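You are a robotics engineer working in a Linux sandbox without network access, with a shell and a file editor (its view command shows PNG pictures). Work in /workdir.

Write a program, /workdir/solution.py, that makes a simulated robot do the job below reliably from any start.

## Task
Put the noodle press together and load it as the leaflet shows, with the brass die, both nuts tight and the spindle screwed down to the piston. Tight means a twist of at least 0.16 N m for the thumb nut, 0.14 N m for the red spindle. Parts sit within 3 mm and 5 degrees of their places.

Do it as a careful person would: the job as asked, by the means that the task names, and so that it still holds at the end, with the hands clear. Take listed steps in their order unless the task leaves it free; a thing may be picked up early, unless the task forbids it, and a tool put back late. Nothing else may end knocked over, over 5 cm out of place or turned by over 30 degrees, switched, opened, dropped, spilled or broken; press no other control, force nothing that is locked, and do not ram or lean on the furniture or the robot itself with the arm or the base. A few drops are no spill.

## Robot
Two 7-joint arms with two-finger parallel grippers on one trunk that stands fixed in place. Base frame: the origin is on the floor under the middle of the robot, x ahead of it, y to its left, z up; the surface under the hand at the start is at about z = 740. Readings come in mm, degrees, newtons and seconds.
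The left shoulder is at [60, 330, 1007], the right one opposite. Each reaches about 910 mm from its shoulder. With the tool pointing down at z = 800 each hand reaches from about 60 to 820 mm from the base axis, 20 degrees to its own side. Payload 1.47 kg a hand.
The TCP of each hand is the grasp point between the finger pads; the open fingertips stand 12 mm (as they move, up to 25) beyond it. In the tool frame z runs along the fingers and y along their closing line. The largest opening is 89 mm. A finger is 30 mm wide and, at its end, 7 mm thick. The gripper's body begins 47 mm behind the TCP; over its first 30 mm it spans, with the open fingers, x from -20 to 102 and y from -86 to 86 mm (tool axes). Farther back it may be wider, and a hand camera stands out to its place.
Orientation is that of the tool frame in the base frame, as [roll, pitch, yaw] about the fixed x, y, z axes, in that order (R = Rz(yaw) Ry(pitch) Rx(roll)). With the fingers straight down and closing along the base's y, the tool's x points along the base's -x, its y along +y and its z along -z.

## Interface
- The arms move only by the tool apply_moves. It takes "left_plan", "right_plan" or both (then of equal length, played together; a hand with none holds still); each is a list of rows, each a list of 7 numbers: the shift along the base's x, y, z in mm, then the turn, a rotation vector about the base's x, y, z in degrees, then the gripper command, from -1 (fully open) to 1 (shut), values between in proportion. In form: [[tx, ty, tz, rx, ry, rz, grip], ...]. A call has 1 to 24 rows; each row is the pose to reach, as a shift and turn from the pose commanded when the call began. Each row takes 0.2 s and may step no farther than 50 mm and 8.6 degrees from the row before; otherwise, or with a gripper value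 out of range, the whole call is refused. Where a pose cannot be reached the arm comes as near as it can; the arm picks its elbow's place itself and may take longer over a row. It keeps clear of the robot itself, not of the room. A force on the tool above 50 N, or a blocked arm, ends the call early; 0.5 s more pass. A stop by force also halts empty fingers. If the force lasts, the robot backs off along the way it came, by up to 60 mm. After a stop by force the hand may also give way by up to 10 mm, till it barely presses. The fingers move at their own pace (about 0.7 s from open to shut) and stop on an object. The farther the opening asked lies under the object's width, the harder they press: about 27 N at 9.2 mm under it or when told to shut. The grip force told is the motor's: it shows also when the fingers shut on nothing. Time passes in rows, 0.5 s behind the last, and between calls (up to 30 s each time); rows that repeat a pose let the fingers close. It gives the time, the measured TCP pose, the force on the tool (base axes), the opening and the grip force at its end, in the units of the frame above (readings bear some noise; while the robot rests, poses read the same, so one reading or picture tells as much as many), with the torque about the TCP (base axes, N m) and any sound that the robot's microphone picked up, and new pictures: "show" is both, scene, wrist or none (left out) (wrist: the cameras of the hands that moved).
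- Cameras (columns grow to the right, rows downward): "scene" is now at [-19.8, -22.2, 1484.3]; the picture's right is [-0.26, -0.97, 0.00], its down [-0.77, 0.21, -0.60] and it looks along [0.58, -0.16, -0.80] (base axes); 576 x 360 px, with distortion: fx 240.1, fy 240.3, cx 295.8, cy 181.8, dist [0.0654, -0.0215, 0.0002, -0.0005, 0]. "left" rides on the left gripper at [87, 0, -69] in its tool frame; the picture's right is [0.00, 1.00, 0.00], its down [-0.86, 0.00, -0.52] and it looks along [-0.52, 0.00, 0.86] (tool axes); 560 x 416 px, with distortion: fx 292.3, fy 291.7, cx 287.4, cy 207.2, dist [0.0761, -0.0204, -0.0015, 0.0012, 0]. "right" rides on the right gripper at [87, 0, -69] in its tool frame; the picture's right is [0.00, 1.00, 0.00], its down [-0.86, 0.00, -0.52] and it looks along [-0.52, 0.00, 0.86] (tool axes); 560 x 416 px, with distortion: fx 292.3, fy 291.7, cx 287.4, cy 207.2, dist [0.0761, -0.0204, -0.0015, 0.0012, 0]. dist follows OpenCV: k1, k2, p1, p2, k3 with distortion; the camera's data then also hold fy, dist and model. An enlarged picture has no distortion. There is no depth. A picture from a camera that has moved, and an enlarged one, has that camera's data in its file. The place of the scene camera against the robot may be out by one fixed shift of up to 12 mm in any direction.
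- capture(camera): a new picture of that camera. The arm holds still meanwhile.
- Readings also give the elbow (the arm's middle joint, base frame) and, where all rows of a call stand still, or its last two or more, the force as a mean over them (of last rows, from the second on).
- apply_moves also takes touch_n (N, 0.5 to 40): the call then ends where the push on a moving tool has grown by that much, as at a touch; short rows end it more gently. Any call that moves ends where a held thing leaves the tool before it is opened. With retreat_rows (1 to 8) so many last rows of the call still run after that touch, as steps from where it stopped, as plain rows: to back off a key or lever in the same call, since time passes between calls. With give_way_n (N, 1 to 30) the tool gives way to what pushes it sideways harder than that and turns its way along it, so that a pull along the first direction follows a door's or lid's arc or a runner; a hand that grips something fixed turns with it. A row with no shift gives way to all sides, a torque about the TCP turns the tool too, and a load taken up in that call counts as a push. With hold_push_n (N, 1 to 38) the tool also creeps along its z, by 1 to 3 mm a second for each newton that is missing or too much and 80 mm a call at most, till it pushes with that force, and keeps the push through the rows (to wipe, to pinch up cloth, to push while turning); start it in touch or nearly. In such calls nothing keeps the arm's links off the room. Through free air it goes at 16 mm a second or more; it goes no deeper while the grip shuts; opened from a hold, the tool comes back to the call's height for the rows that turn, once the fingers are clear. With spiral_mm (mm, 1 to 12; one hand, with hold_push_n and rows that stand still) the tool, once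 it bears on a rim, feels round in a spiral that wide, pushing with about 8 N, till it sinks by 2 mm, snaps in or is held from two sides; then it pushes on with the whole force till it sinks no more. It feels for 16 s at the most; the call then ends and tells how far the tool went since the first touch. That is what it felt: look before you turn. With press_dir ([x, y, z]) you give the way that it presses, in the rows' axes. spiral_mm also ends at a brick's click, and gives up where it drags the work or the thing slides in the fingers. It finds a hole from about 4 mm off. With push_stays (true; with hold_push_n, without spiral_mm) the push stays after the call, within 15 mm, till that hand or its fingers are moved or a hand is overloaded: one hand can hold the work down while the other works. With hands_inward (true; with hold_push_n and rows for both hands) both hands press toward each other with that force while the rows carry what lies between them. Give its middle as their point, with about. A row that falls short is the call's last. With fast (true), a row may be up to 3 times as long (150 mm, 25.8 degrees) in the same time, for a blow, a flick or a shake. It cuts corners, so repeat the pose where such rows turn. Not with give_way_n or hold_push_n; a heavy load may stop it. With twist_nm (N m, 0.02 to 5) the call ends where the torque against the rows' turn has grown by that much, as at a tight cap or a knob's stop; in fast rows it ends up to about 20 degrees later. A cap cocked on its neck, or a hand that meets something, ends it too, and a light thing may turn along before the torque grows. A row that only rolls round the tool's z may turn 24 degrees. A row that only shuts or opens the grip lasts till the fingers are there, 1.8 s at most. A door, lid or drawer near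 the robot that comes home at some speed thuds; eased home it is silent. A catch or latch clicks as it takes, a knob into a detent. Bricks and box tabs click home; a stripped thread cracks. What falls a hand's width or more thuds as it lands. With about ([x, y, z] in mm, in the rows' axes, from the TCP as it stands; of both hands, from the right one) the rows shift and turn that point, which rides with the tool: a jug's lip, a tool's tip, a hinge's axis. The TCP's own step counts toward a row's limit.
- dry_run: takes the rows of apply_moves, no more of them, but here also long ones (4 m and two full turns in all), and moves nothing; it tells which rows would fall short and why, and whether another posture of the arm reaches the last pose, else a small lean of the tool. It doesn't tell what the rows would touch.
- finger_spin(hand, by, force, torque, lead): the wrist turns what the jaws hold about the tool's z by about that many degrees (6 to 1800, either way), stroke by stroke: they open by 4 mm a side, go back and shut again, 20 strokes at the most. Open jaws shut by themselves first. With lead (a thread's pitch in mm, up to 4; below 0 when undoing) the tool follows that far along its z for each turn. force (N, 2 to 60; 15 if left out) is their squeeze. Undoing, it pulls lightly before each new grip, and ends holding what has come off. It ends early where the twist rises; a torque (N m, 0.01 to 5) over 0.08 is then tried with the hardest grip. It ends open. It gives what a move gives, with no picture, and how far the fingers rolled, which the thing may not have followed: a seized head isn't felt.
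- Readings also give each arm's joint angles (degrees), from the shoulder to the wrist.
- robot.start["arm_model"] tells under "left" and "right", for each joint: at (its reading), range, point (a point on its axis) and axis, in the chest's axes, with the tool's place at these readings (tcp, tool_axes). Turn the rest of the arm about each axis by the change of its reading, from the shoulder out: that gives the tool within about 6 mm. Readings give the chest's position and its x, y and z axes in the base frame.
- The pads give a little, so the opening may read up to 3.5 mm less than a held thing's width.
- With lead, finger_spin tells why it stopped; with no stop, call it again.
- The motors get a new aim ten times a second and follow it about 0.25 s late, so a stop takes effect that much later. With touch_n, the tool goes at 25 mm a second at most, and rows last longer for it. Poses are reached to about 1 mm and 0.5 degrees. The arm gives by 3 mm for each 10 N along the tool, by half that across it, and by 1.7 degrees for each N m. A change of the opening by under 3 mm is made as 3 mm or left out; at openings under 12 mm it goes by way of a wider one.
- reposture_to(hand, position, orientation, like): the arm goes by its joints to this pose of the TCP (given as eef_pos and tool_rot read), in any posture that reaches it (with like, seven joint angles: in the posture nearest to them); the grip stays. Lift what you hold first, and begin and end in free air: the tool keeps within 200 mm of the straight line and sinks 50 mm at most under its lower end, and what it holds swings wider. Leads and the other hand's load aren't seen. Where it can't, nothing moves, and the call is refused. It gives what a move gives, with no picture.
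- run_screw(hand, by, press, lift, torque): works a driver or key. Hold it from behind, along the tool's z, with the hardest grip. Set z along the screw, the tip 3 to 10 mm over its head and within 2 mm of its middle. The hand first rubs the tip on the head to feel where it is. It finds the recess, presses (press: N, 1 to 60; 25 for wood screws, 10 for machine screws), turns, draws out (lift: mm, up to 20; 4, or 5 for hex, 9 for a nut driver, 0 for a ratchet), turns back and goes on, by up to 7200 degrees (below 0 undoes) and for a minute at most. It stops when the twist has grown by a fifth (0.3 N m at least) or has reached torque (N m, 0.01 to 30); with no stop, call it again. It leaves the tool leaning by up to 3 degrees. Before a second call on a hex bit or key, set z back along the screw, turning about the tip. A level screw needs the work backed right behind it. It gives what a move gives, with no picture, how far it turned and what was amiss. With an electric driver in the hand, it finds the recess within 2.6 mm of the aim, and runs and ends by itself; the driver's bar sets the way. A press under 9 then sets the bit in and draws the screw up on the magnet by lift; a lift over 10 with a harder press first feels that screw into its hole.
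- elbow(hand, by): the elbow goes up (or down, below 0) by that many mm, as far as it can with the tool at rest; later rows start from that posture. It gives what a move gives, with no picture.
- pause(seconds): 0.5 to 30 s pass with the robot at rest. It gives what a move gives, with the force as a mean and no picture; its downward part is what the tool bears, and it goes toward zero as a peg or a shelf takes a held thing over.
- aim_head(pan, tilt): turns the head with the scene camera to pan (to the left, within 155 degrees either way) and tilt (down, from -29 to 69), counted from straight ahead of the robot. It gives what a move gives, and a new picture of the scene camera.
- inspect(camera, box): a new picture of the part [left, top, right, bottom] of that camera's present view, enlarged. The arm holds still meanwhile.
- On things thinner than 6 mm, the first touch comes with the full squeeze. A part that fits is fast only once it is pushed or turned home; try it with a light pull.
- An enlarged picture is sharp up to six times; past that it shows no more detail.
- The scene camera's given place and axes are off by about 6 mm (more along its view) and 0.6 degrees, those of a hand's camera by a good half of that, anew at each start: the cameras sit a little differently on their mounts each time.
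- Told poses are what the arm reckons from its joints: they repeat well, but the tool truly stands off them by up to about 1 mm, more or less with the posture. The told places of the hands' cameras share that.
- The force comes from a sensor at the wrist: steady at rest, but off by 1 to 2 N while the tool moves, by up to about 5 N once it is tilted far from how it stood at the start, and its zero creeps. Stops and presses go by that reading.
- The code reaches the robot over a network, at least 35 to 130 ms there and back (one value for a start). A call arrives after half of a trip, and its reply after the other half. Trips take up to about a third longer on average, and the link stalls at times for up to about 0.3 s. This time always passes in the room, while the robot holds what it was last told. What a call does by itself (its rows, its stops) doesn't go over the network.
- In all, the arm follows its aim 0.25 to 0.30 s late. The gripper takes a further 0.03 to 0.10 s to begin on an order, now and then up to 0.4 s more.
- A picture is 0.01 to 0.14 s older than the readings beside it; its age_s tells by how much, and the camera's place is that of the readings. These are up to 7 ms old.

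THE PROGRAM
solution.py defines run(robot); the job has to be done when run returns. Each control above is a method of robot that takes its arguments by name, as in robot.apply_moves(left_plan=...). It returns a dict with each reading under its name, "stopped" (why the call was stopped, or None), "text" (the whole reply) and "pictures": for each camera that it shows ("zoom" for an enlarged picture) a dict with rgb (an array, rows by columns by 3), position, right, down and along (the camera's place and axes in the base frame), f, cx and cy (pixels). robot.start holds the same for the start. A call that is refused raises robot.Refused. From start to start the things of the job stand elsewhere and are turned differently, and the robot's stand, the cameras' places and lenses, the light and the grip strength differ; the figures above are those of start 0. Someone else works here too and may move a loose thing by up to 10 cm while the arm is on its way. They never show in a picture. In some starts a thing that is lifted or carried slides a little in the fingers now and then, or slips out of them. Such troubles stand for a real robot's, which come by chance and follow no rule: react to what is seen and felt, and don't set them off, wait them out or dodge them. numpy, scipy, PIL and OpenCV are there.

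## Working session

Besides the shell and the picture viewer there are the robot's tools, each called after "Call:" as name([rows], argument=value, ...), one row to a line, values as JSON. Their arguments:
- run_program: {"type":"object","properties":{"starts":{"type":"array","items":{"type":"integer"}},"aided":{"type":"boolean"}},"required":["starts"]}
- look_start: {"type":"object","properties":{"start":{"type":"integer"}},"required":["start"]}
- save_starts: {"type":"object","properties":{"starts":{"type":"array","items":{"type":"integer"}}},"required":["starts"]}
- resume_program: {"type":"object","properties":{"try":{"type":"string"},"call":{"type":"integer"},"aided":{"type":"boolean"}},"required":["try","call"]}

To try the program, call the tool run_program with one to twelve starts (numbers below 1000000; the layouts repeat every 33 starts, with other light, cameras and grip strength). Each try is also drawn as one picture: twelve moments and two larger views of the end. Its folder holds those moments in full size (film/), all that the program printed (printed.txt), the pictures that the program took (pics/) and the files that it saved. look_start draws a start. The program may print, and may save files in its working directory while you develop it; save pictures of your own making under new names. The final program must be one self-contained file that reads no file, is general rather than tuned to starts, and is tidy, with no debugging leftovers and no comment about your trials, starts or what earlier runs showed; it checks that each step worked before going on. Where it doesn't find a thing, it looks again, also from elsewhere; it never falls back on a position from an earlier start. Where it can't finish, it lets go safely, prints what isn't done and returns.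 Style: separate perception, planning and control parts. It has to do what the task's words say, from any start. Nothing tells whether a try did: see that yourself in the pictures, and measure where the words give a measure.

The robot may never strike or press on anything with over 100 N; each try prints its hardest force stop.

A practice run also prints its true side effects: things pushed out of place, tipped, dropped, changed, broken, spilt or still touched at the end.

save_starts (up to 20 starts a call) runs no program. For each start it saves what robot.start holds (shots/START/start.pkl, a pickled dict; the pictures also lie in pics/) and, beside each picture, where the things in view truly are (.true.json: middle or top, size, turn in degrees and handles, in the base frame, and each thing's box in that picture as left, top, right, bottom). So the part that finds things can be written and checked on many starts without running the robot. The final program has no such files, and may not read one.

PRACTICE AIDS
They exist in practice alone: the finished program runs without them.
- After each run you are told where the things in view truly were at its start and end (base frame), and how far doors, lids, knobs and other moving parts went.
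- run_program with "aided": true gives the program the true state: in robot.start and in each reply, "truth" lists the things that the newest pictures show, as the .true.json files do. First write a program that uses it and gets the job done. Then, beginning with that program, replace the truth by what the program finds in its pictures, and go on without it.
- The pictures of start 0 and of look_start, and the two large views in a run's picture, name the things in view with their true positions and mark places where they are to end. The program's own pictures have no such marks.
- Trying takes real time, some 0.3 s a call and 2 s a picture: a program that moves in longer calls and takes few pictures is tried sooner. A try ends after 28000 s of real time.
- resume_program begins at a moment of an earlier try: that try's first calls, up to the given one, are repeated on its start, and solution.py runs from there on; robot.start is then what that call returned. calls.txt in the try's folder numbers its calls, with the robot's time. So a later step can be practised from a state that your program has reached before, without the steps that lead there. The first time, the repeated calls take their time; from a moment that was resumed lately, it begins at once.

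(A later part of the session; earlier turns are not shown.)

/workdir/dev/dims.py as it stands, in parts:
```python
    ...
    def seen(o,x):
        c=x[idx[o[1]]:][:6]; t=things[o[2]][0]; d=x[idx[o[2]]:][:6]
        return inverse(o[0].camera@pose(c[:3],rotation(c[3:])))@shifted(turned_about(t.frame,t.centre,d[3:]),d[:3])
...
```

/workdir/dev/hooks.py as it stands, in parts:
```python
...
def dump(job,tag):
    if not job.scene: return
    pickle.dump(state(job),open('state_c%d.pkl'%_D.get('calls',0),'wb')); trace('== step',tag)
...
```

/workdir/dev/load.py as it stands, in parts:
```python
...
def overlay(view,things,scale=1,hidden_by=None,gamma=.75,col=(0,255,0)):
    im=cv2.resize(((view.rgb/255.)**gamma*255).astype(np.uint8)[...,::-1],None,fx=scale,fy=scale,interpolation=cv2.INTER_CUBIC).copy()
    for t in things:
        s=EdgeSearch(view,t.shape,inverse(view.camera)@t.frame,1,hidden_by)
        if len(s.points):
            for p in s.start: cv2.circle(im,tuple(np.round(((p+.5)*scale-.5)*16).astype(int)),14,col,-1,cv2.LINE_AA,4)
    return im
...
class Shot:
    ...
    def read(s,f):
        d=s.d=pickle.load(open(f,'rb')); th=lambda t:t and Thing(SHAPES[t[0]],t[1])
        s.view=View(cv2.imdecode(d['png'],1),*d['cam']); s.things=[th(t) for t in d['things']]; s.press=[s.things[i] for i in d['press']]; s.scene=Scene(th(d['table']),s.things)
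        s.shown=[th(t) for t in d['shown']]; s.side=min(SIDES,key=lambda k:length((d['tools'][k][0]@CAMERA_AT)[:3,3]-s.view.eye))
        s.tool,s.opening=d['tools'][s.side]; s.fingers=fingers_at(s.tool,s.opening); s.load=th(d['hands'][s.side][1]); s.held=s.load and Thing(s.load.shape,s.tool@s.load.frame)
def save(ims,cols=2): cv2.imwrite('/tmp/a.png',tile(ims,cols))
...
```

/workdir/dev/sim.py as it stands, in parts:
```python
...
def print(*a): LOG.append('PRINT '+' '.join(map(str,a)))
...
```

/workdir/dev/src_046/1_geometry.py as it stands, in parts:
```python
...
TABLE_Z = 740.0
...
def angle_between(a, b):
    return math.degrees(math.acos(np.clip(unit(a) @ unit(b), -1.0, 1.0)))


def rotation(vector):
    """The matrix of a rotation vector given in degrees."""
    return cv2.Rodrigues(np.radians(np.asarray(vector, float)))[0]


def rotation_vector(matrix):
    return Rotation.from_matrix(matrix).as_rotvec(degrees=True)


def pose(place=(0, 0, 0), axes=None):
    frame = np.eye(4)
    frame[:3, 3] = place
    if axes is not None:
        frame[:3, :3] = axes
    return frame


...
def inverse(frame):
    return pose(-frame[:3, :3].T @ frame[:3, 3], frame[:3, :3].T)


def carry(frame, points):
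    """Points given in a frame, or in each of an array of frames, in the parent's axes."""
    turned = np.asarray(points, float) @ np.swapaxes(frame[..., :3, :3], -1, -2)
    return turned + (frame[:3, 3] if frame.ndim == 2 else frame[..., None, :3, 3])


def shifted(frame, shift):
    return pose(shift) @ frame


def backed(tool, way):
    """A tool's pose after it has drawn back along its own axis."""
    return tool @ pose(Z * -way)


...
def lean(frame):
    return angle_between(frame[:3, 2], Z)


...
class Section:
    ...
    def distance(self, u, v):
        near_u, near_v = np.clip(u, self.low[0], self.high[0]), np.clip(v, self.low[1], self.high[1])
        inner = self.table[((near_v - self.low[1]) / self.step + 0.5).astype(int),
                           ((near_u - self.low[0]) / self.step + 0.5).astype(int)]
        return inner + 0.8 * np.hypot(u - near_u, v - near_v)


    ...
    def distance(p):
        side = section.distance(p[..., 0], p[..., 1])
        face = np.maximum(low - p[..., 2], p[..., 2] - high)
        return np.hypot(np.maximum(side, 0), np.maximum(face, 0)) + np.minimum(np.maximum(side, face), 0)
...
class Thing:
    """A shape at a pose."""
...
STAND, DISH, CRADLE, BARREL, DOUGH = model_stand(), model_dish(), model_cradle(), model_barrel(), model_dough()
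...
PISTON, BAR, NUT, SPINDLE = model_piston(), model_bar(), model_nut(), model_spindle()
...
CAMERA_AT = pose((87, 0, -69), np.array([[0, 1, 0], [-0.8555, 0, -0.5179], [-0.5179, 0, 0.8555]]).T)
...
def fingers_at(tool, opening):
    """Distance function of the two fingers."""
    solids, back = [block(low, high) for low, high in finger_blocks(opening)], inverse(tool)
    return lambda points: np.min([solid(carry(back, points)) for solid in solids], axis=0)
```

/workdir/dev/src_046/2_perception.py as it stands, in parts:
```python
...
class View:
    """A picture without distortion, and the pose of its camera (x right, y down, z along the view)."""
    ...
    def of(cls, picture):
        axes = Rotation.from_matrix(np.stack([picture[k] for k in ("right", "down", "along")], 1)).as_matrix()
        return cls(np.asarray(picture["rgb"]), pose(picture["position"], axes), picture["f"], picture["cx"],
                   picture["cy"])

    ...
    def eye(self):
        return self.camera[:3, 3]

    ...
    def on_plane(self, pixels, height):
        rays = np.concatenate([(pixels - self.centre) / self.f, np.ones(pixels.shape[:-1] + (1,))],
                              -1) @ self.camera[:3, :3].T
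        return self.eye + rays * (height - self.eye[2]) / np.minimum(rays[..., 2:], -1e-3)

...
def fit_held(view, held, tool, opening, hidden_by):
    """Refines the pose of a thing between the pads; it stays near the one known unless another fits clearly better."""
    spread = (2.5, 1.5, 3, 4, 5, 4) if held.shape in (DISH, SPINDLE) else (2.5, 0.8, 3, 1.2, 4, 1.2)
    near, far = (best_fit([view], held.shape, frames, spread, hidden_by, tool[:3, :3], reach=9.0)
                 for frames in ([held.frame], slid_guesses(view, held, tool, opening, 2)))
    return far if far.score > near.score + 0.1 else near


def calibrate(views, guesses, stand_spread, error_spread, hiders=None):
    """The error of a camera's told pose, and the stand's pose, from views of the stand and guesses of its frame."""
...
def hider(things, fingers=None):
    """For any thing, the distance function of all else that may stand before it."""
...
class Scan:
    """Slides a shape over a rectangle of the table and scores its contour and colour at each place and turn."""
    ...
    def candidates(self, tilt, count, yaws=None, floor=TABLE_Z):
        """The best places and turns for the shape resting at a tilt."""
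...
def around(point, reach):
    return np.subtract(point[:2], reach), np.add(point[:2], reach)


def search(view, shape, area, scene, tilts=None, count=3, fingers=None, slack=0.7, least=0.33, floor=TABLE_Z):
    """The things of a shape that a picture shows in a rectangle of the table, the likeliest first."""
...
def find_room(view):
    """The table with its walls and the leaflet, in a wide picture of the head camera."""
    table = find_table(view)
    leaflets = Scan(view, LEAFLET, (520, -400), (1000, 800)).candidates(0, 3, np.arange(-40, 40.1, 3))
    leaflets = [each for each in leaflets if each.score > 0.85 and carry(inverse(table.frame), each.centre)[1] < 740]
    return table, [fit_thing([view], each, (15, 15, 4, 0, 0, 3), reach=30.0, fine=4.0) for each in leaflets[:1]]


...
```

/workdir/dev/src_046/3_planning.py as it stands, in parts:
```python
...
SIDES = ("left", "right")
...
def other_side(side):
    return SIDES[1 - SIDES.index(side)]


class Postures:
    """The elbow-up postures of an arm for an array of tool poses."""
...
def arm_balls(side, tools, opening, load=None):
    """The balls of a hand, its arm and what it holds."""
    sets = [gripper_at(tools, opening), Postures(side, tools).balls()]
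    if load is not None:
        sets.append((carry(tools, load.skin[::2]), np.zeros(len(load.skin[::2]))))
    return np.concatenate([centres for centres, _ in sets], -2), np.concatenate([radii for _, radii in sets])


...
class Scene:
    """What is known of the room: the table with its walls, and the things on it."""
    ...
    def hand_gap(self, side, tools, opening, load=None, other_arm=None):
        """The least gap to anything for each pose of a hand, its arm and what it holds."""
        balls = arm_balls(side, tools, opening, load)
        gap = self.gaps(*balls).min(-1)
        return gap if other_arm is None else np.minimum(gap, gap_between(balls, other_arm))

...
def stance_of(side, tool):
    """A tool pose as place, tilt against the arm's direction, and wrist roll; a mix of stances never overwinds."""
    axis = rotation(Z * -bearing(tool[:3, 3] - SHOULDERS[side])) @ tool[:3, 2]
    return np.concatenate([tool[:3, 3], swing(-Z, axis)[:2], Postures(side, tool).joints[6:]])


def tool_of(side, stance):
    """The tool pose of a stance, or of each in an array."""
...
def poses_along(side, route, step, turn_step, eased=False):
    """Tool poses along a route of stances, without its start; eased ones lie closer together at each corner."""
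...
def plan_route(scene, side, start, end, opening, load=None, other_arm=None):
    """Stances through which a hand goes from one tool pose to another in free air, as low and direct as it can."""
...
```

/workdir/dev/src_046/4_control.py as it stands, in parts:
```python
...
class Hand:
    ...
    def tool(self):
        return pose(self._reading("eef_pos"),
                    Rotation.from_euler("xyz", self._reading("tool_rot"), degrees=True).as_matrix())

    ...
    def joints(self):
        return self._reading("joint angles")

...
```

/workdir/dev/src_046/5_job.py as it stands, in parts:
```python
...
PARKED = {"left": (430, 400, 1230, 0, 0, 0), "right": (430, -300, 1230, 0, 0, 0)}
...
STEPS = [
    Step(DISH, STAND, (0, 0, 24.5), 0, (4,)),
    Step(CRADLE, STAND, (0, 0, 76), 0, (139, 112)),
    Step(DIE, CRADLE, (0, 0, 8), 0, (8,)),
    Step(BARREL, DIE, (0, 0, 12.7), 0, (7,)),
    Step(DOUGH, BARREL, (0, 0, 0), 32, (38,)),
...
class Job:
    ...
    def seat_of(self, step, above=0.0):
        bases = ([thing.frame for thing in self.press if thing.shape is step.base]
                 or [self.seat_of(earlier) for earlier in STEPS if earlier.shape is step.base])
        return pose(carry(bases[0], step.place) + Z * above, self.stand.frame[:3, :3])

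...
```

View /tmp/a.png

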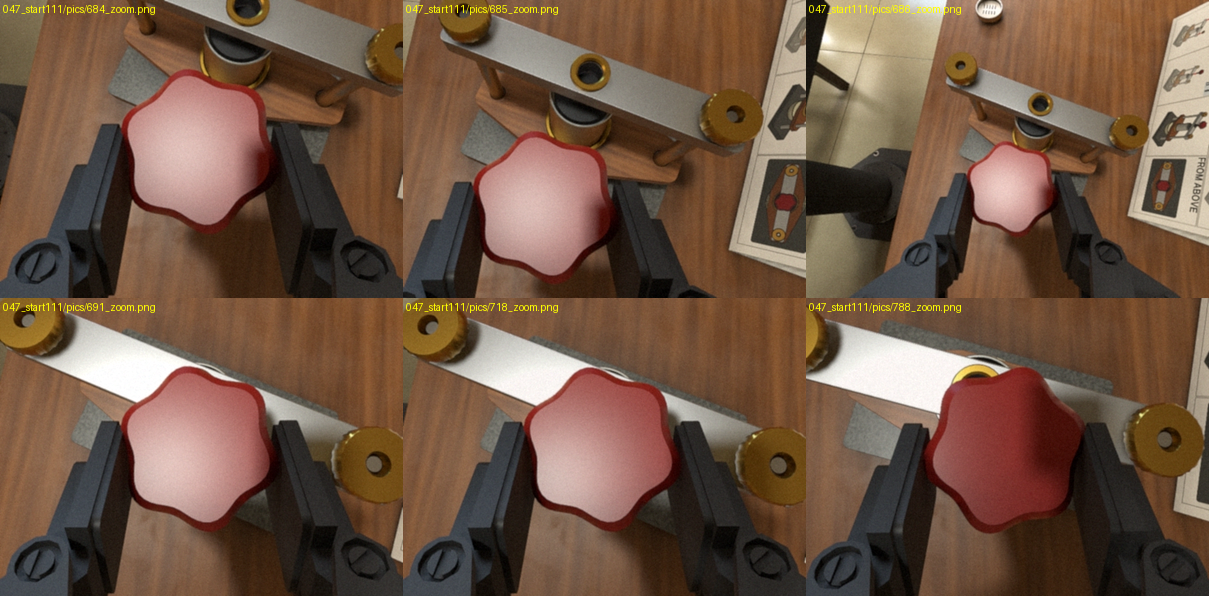

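```bash
cd /workdir; cat > dev/rp.py <<'EOF'
"""helpers to replay a clean run's pictures"""
exec(open('/workdir/dev/load.py').read())
def pic(run,n,err=np.eye(4)):
    f='/workdir/runs/%s/pics/%03d_zoom'%(run,n); v=View.of(dict(json.load(open(f+'.json')),rgb=cv2.imread(f+'.png')[...,::-1].copy())); v.tool=v.camera@inverse(CAMERA_AT); v.camera=v.camera@err; return v
def numbers(run): return sorted(int(os.path.basename(f).split('_')[0]) for f in glob.glob('/workdir/runs/%s/pics/*_zoom.png'%run))
def calib(run,ns,at):
    vs=[pic(run,n) for n in ns]; g=[Scan(v,STAND,*around(at,130)).candidates(0,1)[0].frame for v in vs]
    return calibrate(vs,g,(8,8,2),(3.5,3.5,6,.35,.35,.35),[fingers_at(v.tool,89) for v in vs])
EOF
cat > /tmp/t.py <<'EOF'
exec(open('/workdir/dev/rp.py').read())
run='047_start111'; N=numbers(run); print(N[:12])
E={}
for s,ns in (('right',N[1:5]),('left',N[5:9])):
    E[s],st=calib(run,ns,(679,29)); print(s,E[s][:3,3],st.frame[:3,3],st.score)
pickle.dump(E,open('/tmp/E111.pkl','wb')); e=E['right']
sc=Scene(*find_room(pic(run,N[0])))
for look,loads in ((672,(680,684,685,691,708,711,718)),(769,(776,780,781,788))):
    v=pic(run,look,e); c=v.on_plane(np.array([[280.,208]]),TABLE_Z+18)[0]
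    s=search(v,SPINDLE,around(c,40),sc,SPINDLE.tilts,1,fingers_at(v.tool,56))[0]; print('look',s.centre,lean(s.frame),s.score)
    v=pic(run,loads[0],e); load=inverse(shifted(v.tool,-40*Z))@s.frame; first=load
    for n in loads:
        v=pic(run,n,e); held=Thing(SPINDLE,v.tool@load); seen=fit_held(v,held,v.tool,46.5,hider([],fingers_at(v.tool,46.5))); load=inverse(v.tool)@seen.frame
        print(n,'axis',load[:3,2],'prior',first[:3,2],'%.1f'%angle_between(load[:3,2],first[:3,2]),'tip',seen.frame[:3,3],'lean %.1f'%lean(seen.frame),'%.2f'%seen.score,'eye angle %.0f'%angle_between(v.eye-carry(seen.frame,(0,0,55)),seen.frame[:3,2]))
        if n in(691,788): cv2.imwrite('/tmp/o%d.png'%n,overlay(v,[seen]))
EOF
OMP_NUM_THREADS=1 python3 /tmp/t.py; sed -n '/^def model_spindle/,/^def model_/p' src/1_geometry.py; python3 mont.py /tmp/a.png 2 1 /tmp/o691.png /tmp/o788.png
```

```text
[10, 13, 17, 20, 22, 27, 32, 34, 37, 42, 43, 44]
right [-2.27  1.58  1.47] [679.7   28.67 740.  ] 0.49346667528152466
left [ 5.06 -1.29 -3.74] [679.3   28.82 740.  ] 0.590288519859314
look [ 554.16 -142.11  756.43] 70.72444623479477 0.491411417722702
680 axis [ 0.71 -0.03 -0.71] prior [ 0.72  0.   -0.7 ] 1.7 tip [ 547.86 -172.09  785.21] lean 70.8 0.88 eye angle 4
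684 axis [ 0.7  -0.04 -0.71] prior [ 0.72  0.   -0.7 ] 2.8 tip [650.53 -25.85 960.18] lean 0.8 0.86 eye angle 4
685 axis [ 0.7  -0.06 -0.71] prior [ 0.72  0.   -0.7 ] 3.6 tip [651.34 -25.55 960.21] lean 1.6 0.86 eye angle 4
691 axis [ 0.69 -0.07 -0.72] prior [ 0.72  0.   -0.7 ] 4.1 tip [680.92  29.27 938.11] lean 0.9 0.90 eye angle 4
708 axis [ 0.7  -0.07 -0.71] prior [ 0.72  0.   -0.7 ] 4.4 tip [681.28  28.72 960.06] lean 1.4 0.83 eye angle 4
711 axis [ 0.7  -0.08 -0.71] prior [ 0.72  0.   -0.7 ] 4.7 tip [651.51 -25.93 960.53] lean 0.8 0.87 eye angle 5
718 axis [ 0.71 -0.08 -0.7 ] prior [ 0.72  0.   -0.7 ] 4.9 tip [681.69  30.05 937.32] lean 0.4 0.90 eye angle 5
look [655.71 226.69 756.42] 70.43590682050622 0.5709771513938904
776 axis [ 0.6  -0.03 -0.8 ] prior [ 0.56 -0.06 -0.83] 2.9 tip [686.6 218.6 785.7] lean 71.8 0.73 eye angle 5
780 axis [ 0.61 -0.01 -0.79] prior [ 0.56 -0.06 -0.83] 4.5 tip [684.53 -24.74 960.33] lean 2.6 0.75 eye angle 3
781 axis [ 0.63  0.   -0.78] prior [ 0.56 -0.06 -0.83] 6.1 tip [683.15 -25.89 959.88] lean 1.5 0.78 eye angle 3
788 axis [ 0.64  0.02 -0.77] prior [ 0.56 -0.06 -0.83] 7.3 tip [682.52  31.69 937.46] lean 0.9 0.79 eye angle 3
def model_spindle():
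    lobes = 1 + 0.065 * np.cos(6 * np.linspace(0, 2 * np.pi, 144, endpoint=False))
    knob, top = circle(22.1 * lobes, count=144), circle(19.7 * lobes, count=144)
    edges = [loop(knob, KNOB_TOP - 3, 0.5), loop(knob, SHAFT + 0.5), loop(top, KNOB_TOP, 0.8), ring(4.5, 0.3, 3.0)]
    solids = [slab(knob, SHAFT, KNOB_TOP - 3), slab(top, SHAFT, KNOB_TOP),
              lathed([(0, 0), (4.5, 0), (6.9, 3), (6.9, 50), (0, 50)])]
    spots = [patch(circle(14, count=6), z) for z in (SHAFT, KNOB_TOP)] + [patch(knob[::12], 55)]
    return Shape("spindle", solids, edges, [(0, 6.9, 3, SHAFT, 1.0)], spots, "red", 60, (71, 180))


def model_rest():
```

View /tmp/a.png

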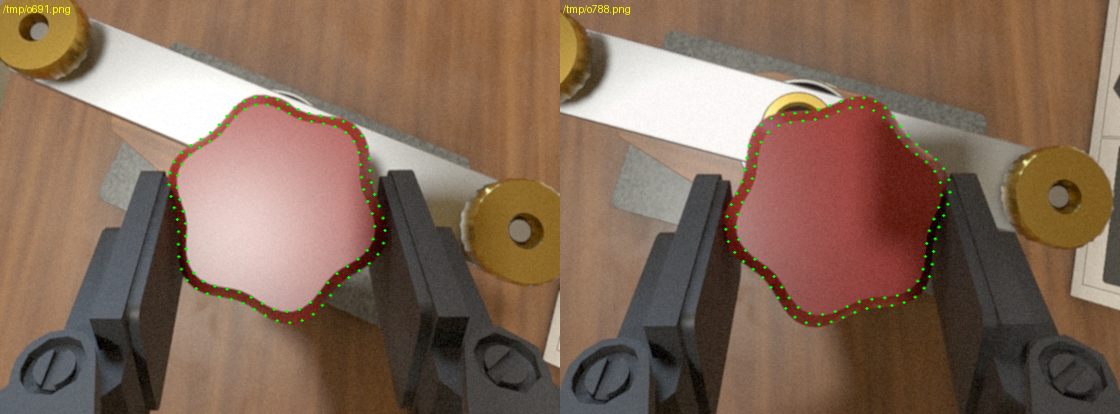

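```bash
cd /workdir; cat > /tmp/t.py <<'EOF'
exec(open('/workdir/dev/rp.py').read())
run='047_start111'; E=pickle.load(open('/tmp/E111.pkl','rb'))
def press(x,y,yaw):
    job=Job.__new__(Job); job.press=[Thing(STAND,pose((x,y,740),rotation(Z*yaw)))]
    for st in STEPS[:9]: job.press.append(Thing(st.shape,job.seat_of(st)))
    return job.press
old=press(679.3,28.8,-9); ims=[]
for n,s in ((655,'left'),(661,'right'),(670,'right'),(686,'right')):
    v=pic(run,n,E[s]); im=overlay(v,old); cv2.putText(im,str(n),(5,20),0,.7,(0,255,255)); ims.append(im)
    sc=Scene(find_room(pic(run,10))[0],old)
    print(n,np.round(stance_of(s,v.tool)),'gap',sc.hand_gap(s,v.tool[None],56),sc.hand_gap(s,backed(v.tool,-70)[None],56))
save(ims)
EOF
OMP_NUM_THREADS=1 python3 /tmp/t.py; sed -n 603,632p runs/047_start111/calls.txt | awk '{printf "%s:%s%s ", $1, $2, substr($4,1,1)}'
```

```text
655 [ 742.   67. 1034.  -28.  -24.   70.] gap [30.] [9.77]
661 [554. -87. 846. -27.   9. -28.] gap [7.95] [12.42]
670 [542. -80. 847. -31.   6.  -7.] gap [4.25] [11.91]
686 [ 651.  -44. 1023.   41.  -18.  -94.] gap [30.] [6.05]
603:1058.7a 604:1060.8a 605:1060.9i 606:1061.8i 607:1068.1a 608:1069.5r 609:1073.6a 610:1073.8i 611:1074.5i 612:1076.6i 613:1077.3i 614:1078.9a 615:1080.1a 616:1081.0a 617:1082.9a 618:1087.9a 619:1088.0i 620:1088.8i 621:1090.7i 622:1091.4i 623:1092.9a 624:1096.2a 625:1097.0a 626:1098.1a 627:1100.0a 628:1101.7a 629:1101.8i 630:1107.6a 631:1108.9r 632:1112.2a 
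```

View /tmp/a.png

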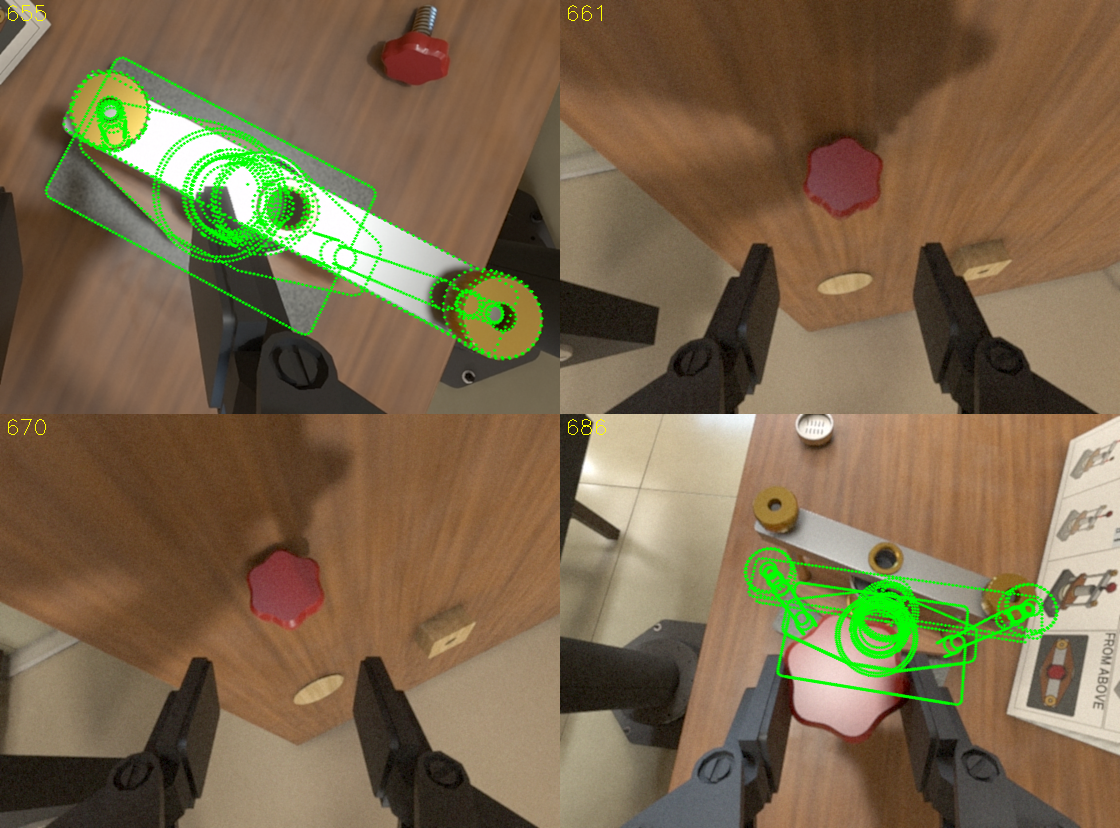

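```bash
cd /workdir; ls runs/047_start111/film | head -30 | tr '\n' ' '; cat > /tmp/t.py <<'EOF'
exec(open('/workdir/dev/rp.py').read())
run='047_start111'
job=Job.__new__(Job); job.press=[Thing(STAND,pose((679.3,28.8,740),rotation(Z*-9)))]
for st in STEPS[:9]: job.press.append(Thing(st.shape,job.seat_of(st)))
for n in (661,670):
    v=pic(run,n); P=Postures('right',v.tool); c,r=arm_balls('right',v.tool,56); g=np.min([t.distance(c) for t in job.press],0)-r
    print(n,'joints',P.joints.round(),'wrist',P.wrist,'elbow',P.elbow,'reach',P.reach,'tool z',v.tool[:3,2],'x',v.tool[:3,0])
    for i in np.argsort(g)[:3]: print('  ',i,len(g),carry(inverse(v.tool),c[i]),c[i],r[i],g[i])
EOF
python3 /tmp/t.py; python3 -c "
from PIL import Image;import glob
f=sorted(glob.glob('/workdir/runs/047_start111/film/*.png'))[8];i=Image.open(f);print(f,i.size);w,h=i.size;i.crop((int(w*.38),int(h*.15),int(w*.78),int(h*.6))).resize((920,648),Image.LANCZOS).save('/tmp/a.png')"
```

```text
00_0s.png 01_56s.png 02_121s.png 03_196s.png 04_315s.png 05_440s.png 06_683s.png 07_891s.png 08_1098s.png 09_1359s.png 10_1588s.png 11_1919s.png 661 joints [ 36.  33.   0.  93. -27.  70. -28.] wrist [ 486.24  -21.47 1087.02] elbow [ 224.52 -210.91 1224.61] reach 532.2327711024946 tool z [ 0.07 -0.47 -0.88] x [ 0.26  0.86 -0.44]
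   88 109 [ 87.01   0.   -69.01] [571.7  20.8 868.7] 21.0 7.947652333400448
   95 109 [   0.      0.   -190.02] [ 541.26    2.82 1013.48] 52.0 17.61880322697192
   84 109 [   0.     14.   -145.01] [557.79 -21.08 976.38] 40.0 19.472543189381796
670 joints [ 39.  30.   0.  98. -32.  68.  -7.] wrist [ 458.25  -11.62 1081.3 ] elbow [ 211.01 -209.28 1233.34] reach 515.2579567837338 tool z [ 0.16 -0.5  -0.85] x [ 0.5   0.78 -0.37]
   88 109 [ 87.01   0.   -69.01] [574.9  23.1 873.1] 21.0 4.25
   89 109 [ 80.01   0.   -80.01] [569.69  23.13 885.05] 11.0 18.27380433236009
   90 109 [ 70.61   0.   -88.01] [563.76  19.77 895.34] 11.0 23.726440993191396
/workdir/runs/047_start111/film/08_1098s.png (640, 400)
```

View /tmp/a.png

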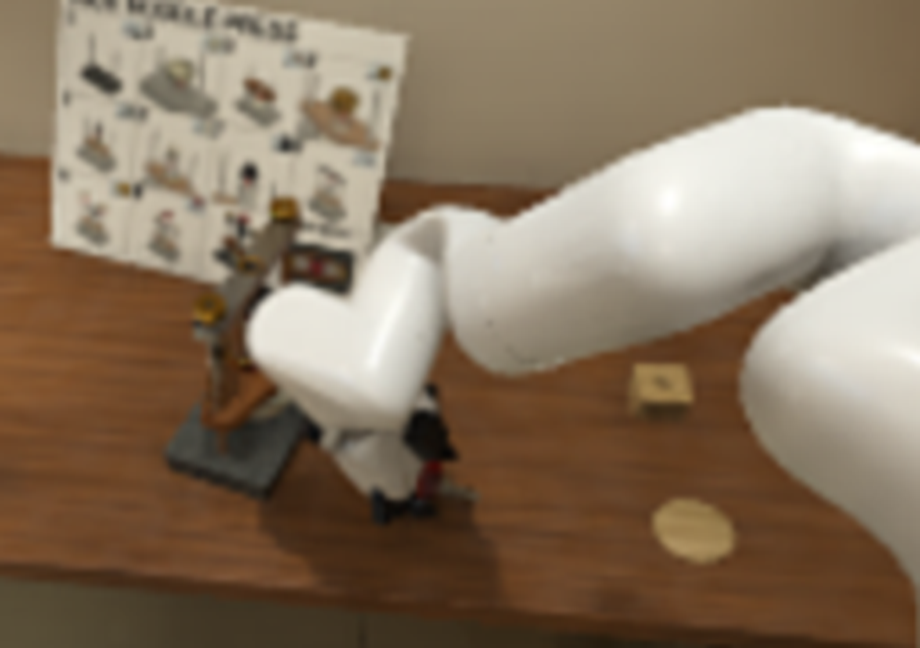

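```bash
cd /workdir; cat > /tmp/t.py <<'EOF'
exec(open('/workdir/dev/rp.py').read())
run='047_start111'
job=Job.__new__(Job); job.press=[Thing(STAND,pose((679.3,28.8,740),rotation(Z*-9)))]
for st in STEPS[:9]: job.press.append(Thing(st.shape,job.seat_of(st)))
tb,lf=find_room(pic(run,10)); sc=Scene(tb,lf+job.press); trace=print
P={s:tool_of(s,PARKED[s]) for s in SIDES}
for s,a,b,o in (('left',pic(run,656).tool,P['left'],44),('right',P['right'],pic(run,661).tool,56),('right',pic(run,661).tool,pic(run,670).tool,56)):
    r=plan_route(sc,s,a,b,o,None,arm_balls(other_side(s),P[other_side(s)],56)); print(s); print(np.round(r))
    T=poses_along(s,r,42,7.5,True); print(len(T),sc.hand_gap(s,T,o).round()); print('twist',Postures(s,T).joints[:,4].round())
EOF
OMP_NUM_THREADS=1 python3 /tmp/t.py; cat > solution.py <<'EOF'
def run(robot):
    for k,v in robot.start.items():
        if k.split('_',1)[-1] in ('eef_pos','tool_rot','joint angles','elbow','ft_force') or k=='stopped': print(k,v)
EOF
```

```text
left
[[ 742.   67. 1033.  -28.  -24.   70.]
 [ 430.  400. 1230.   -0.   -0.   -0.]]
15 [30. 30. 30. 30. 30. 30. 30. 30. 30. 30. 30. 30. 30. 30. 30.]
twist [-34. -31. -28. -25. -22. -19. -16. -13. -10.  -8.  -6.  -4.  -2.  -1.  -0.]
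right
[[ 430. -300. 1230.   -0.   -0.   -0.]
 [ 430. -300. 1230.   -0.   -0.   -0.]
 [ 554.  -87.  855.  -27.    9.  -28.]
 [ 554.  -87.  846.  -27.    9.  -28.]]
16 [30. 30. 30. 30. 30. 30. 30. 30. 30. 30. 16. 13.  8.  8.  8.  8.]
twist [ -1.  -3.  -5.  -7. -10. -12. -14. -17. -19. -21. -24. -25. -26. -26. -26. -27.]
right
[[554. -87. 846. -27.   9. -28.]
 [542. -80. 847. -31.   6.  -7.]]
5 [7. 6. 5. 4. 4.]
twist [-27. -28. -30. -31. -32.]
```

Call:
resume_program(try="047_start111", call=607, aided=true)

```text
start 111: the program ran to its end; ended at 1068 s after 0 calls; force stops 0; side effects: none; picture: runs/048_start111/film.png
truly, at the start (base frame, mm): noodle press stand middle [679.0, 29.0, 847.0], turned -9.0 degrees; noodle dish middle [511.0, 214.0, 759.0], turned -16.0 degrees; wooden cradle middle [704.0, 352.0, 748.0], turned 93.0 degrees; brass die middle [758.0, 148.0, 750.0], turned 128.0 degrees; steel barrel middle [507.0, -33.0, 775.0], turned -171.0 degrees; rice dough middle [595.0, -389.0, 766.0], turned -150.0 degrees; piston middle [741.0, -270.0, 757.0], turned -180.0 degrees; cross bar middle [807.0, -172.0, 749.0], turned 8.0 degrees; thumb nut middle [613.0, -168.0, 748.0], turned 43.0 degrees; thumb nut middle [472.0, -263.0, 748.0], turned -132.0 degrees; red spindle middle [557.0, -142.0, 756.0], turned -65.0 degrees; dough board middle [513.0, -383.0, 742.0], turned -97.0 degrees; spindle rest middle [694.0, -389.0, 755.0], turned -97.0 degrees; slotted steel die middle [596.0, 363.0, 750.0], turned -97.0 degrees
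truly, at the end (base frame, mm): noodle press stand middle [679.0, 29.0, 847.0], turned -9.0 degrees; noodle dish middle [679.0, 29.0, 783.0], turned 6.0 degrees; wooden cradle middle [680.0, 29.0, 824.0], turned -9.0 degrees; brass die middle [679.0, 29.0, 834.0], turned 89.0 degrees; steel barrel middle [679.0, 29.0, 872.0], turned 135.0 degrees; piston middle [679.0, 30.0, 907.0], turned -178.0 degrees; cross bar middle [680.0, 29.0, 936.0], turned -8.0 degrees; thumb nut middle [600.0, 41.0, 950.0], turned 67.0 degrees; thumb nut middle [758.0, 17.0, 950.0], turned -104.0 degrees; red spindle middle [557.0, -142.0, 756.0], turned -65.0 degrees
stopped None
left_eef_pos [429.9, 399.4, 1231.1]
left_tool_rot [-179.8, -0.1, 10.8]
left_ft_force [-0.3, -0.1, 0.6]
left_joint angles [-36.2, -12.2, 20.5, 84.5, 4.2, 106.8, -4.1]
left_elbow [60.1, 306.9, 1304.0]
right_eef_pos [429.9, -299.9, 1229.6]
right_tool_rot [-179.8, 0.2, 4.7]
right_ft_force [-0.3, -0.6, 0.3]
right_joint angles [5.0, -12.1, -0.4, 85.5, 0.1, 106.7, 0.0]
right_elbow [49.9, -331.1, 1304.0]
```

Call:
resume_program(try="047_start111", call=614, aided=true)

```text
start 111: the program ran to its end; ended at 1079 s after 0 calls; force stops 0; side effects: press stand is still touched; picture: runs/049_start111/film.png
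truly, at the start (base frame, mm): noodle press stand middle [679.0, 29.0, 847.0], turned -9.0 degrees; noodle dish middle [511.0, 214.0, 759.0], turned -16.0 degrees; wooden cradle middle [704.0, 352.0, 748.0], turned 93.0 degrees; brass die middle [758.0, 148.0, 750.0], turned 128.0 degrees; steel barrel middle [507.0, -33.0, 775.0], turned -171.0 degrees; rice dough middle [595.0, -389.0, 766.0], turned -150.0 degrees; piston middle [741.0, -270.0, 757.0], turned -180.0 degrees; cross bar middle [807.0, -172.0, 749.0], turned 8.0 degrees; thumb nut middle [613.0, -168.0, 748.0], turned 43.0 degrees; thumb nut middle [472.0, -263.0, 748.0], turned -132.0 degrees; red spindle middle [557.0, -142.0, 756.0], turned -65.0 degrees; dough board middle [513.0, -383.0, 742.0], turned -97.0 degrees; spindle rest middle [694.0, -389.0, 755.0], turned -97.0 degrees; slotted steel die middle [596.0, 363.0, 750.0], turned -97.0 degrees
truly, at the end (base frame, mm): noodle press stand middle [679.0, 29.0, 847.0], turned -9.0 degrees; noodle dish middle [679.0, 29.0, 783.0], turned 6.0 degrees; wooden cradle middle [680.0, 29.0, 824.0], turned -9.0 degrees; brass die middle [679.0, 29.0, 834.0], turned 89.0 degrees; steel barrel middle [679.0, 29.0, 872.0], turned 135.0 degrees; piston middle [679.0, 29.0, 907.0], turned -178.0 degrees; cross bar middle [680.0, 29.0, 936.0], turned -8.0 degrees; thumb nut middle [600.0, 41.0, 950.0], turned 67.0 degrees; thumb nut middle [758.0, 17.0, 950.0], turned -104.0 degrees; red spindle middle [557.0, -142.0, 756.0], turned -65.0 degrees; dough board middle [513.0, -383.0, 742.0], turned -97.0 degrees; spindle rest middle [694.0, -389.0, 755.0], turned -97.0 degrees
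stopped None
left_eef_pos [429.6, 399.5, 1230.1]
left_tool_rot [-179.8, -0.1, 10.8]
left_ft_force [-0.2, -0.1, 0.9]
left_joint angles [-10.5, -11.4, 0.0, 84.8, -0.2, 106.5, 0.2]
left_elbow [54.1, 328.9, 1305.0]
right_eef_pos [553.5, -87.5, 837.0]
right_tool_rot [170.5, 24.0, 71.2]
right_ft_force [-10.8, 2.0, 4.5]
right_joint angles [23.3, 34.5, 14.3, 92.1, -31.1, 72.1, -22.6]
right_elbow [245.9, -236.1, 1220.0]
```

```bash
cd /workdir; cp dev/sol_046.py solution.py; cat > /tmp/t.py <<'EOF'
exec(open('/workdir/dev/rp.py').read())
job=Job.__new__(Job); job.press=[Thing(STAND,pose((679.3,28.8,740),rotation(Z*-9)))]
for st in STEPS[:9]: job.press.append(Thing(st.shape,job.seat_of(st)))
T=pose((553.5,-87.5,837.),Rotation.from_euler('xyz',(170.5,24,71.2),degrees=True).as_matrix()); h=pic('047_start111',661).tool
print(rotation_vector(T[:3,:3]@h[:3,:3].T))
for w in (-60,-30,0,15,40,65,90):
    t=backed(T,w); c,r=arm_balls('right',t,56); G=np.array([p.distance(c) for p in job.press])-r; k,i=np.unravel_index(G.argmin(),G.shape); print(w,job.press[k].shape.name,carry(inverse(t),c[i]),c[i],G.min().round(1))
EOF
python3 /tmp/t.py; grep -h "^\[[0-9]* [0-9]*s\] press " runs/04[0-6]*/log.txt | grep -v wider | awk '{print $NF}' | sort -n | awk '{a[NR]=$1} END{print NR; for(i=1;i<=25;i++)printf "%s ",a[i]; print a[int(NR/2)]}'; grep -c "press wider" runs/0[34]*/log.txt | grep -v ":0"; sed -n '/^def fit_thing/,/^def slid_guesses/p' src/2_perception.py; sed -n '/^def move_together/,/^def /p' src/1_geometry.py
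```

```text
[ 2.56  1.05 -3.05]
-60 thumb nut [   0.    0. -190.] [549.99 -31.22 954.13] 11.6
-30 cradle [ 87.   0. -69.] [578.06   4.62 836.75] 0.8
0 stand [ 87.   0. -69.] [577.25  17.61 863.78] 6.0
15 stand [ 87.   0. -69.] [576.85  24.11 877.3 ] 2.0
40 stand [ 87.   0. -69.] [576.17  34.93 899.82] -2.0
65 cross bar [ 87.   0. -69.] [575.5   45.75 922.35] -10.2
90 cross bar [ 87.   0. -69.] [574.83  56.58 944.88] -9.1
740
0.42 0.43 0.44 0.44 0.44 0.44 0.44 0.44 0.45 0.45 0.45 0.45 0.45 0.45 0.45 0.46 0.46 0.46 0.46 0.46 0.46 0.46 0.46 0.46 0.46 0.55
def fit_thing(views, thing, spread, hidden_by=None, axes=None, riders=(), **effort):
    """Refines a thing's pose; spread: expected shifts along and turns about the given axes (the base's by default).

    riders: things that sit on it and move with it.
    """
    axes = np.eye(3) if axes is None else axes
    spread = np.asarray(spread, float)
    free, centre = np.flatnonzero(spread), thing.centre
    pairs = list(itertools.product(views, [thing, *riders]))

    def motion_of(numbers):
        change = np.zeros(6)
        change[free] = numbers
        return shifted(turned_about(np.eye(4), centre, axes @ change[3:]), axes @ change[:3])

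    def poses_of(numbers):
        motion = motion_of(numbers)
        return [inverse(view.camera) @ motion @ each.frame for view, each in pairs]
    numbers, support = fit_edges([(view, each.shape, hidden_by and hidden_by(each)) for view, each in pairs],
                                 poses_of, spread[free], **effort)
    return Thing(thing.shape, motion_of(numbers) @ thing.frame, support)


def best_fit(views, shape, frames, *arguments, **effort):
    """The best of the fits that start from some frames; the lobes of the spindle's knob are tried in several turns."""
    rolls = (0, 15, 30, 45) if shape is SPINDLE else (0,)
    return max((fit_thing(views, Thing(shape, frame @ turn(Z * roll)), *arguments, **effort)
                for frame in frames for roll in rolls), key=lambda thing: thing.score)


def slid_guesses(view, held, tool, opening, count):
def move_together(things, frame):
    """Moves the first of some things to a frame, and the others with it."""
    motion = frame @ np.linalg.inv(things[0].frame)
    motion = pose(motion[:3, 3], rotation(rotation_vector(motion[:3, :3])))
    for thing in things:
        thing.frame = motion @ thing.frame


POST_X, POST_TOP, RECESS = 80.0, 215.0, 24.0


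def model_stand():
```

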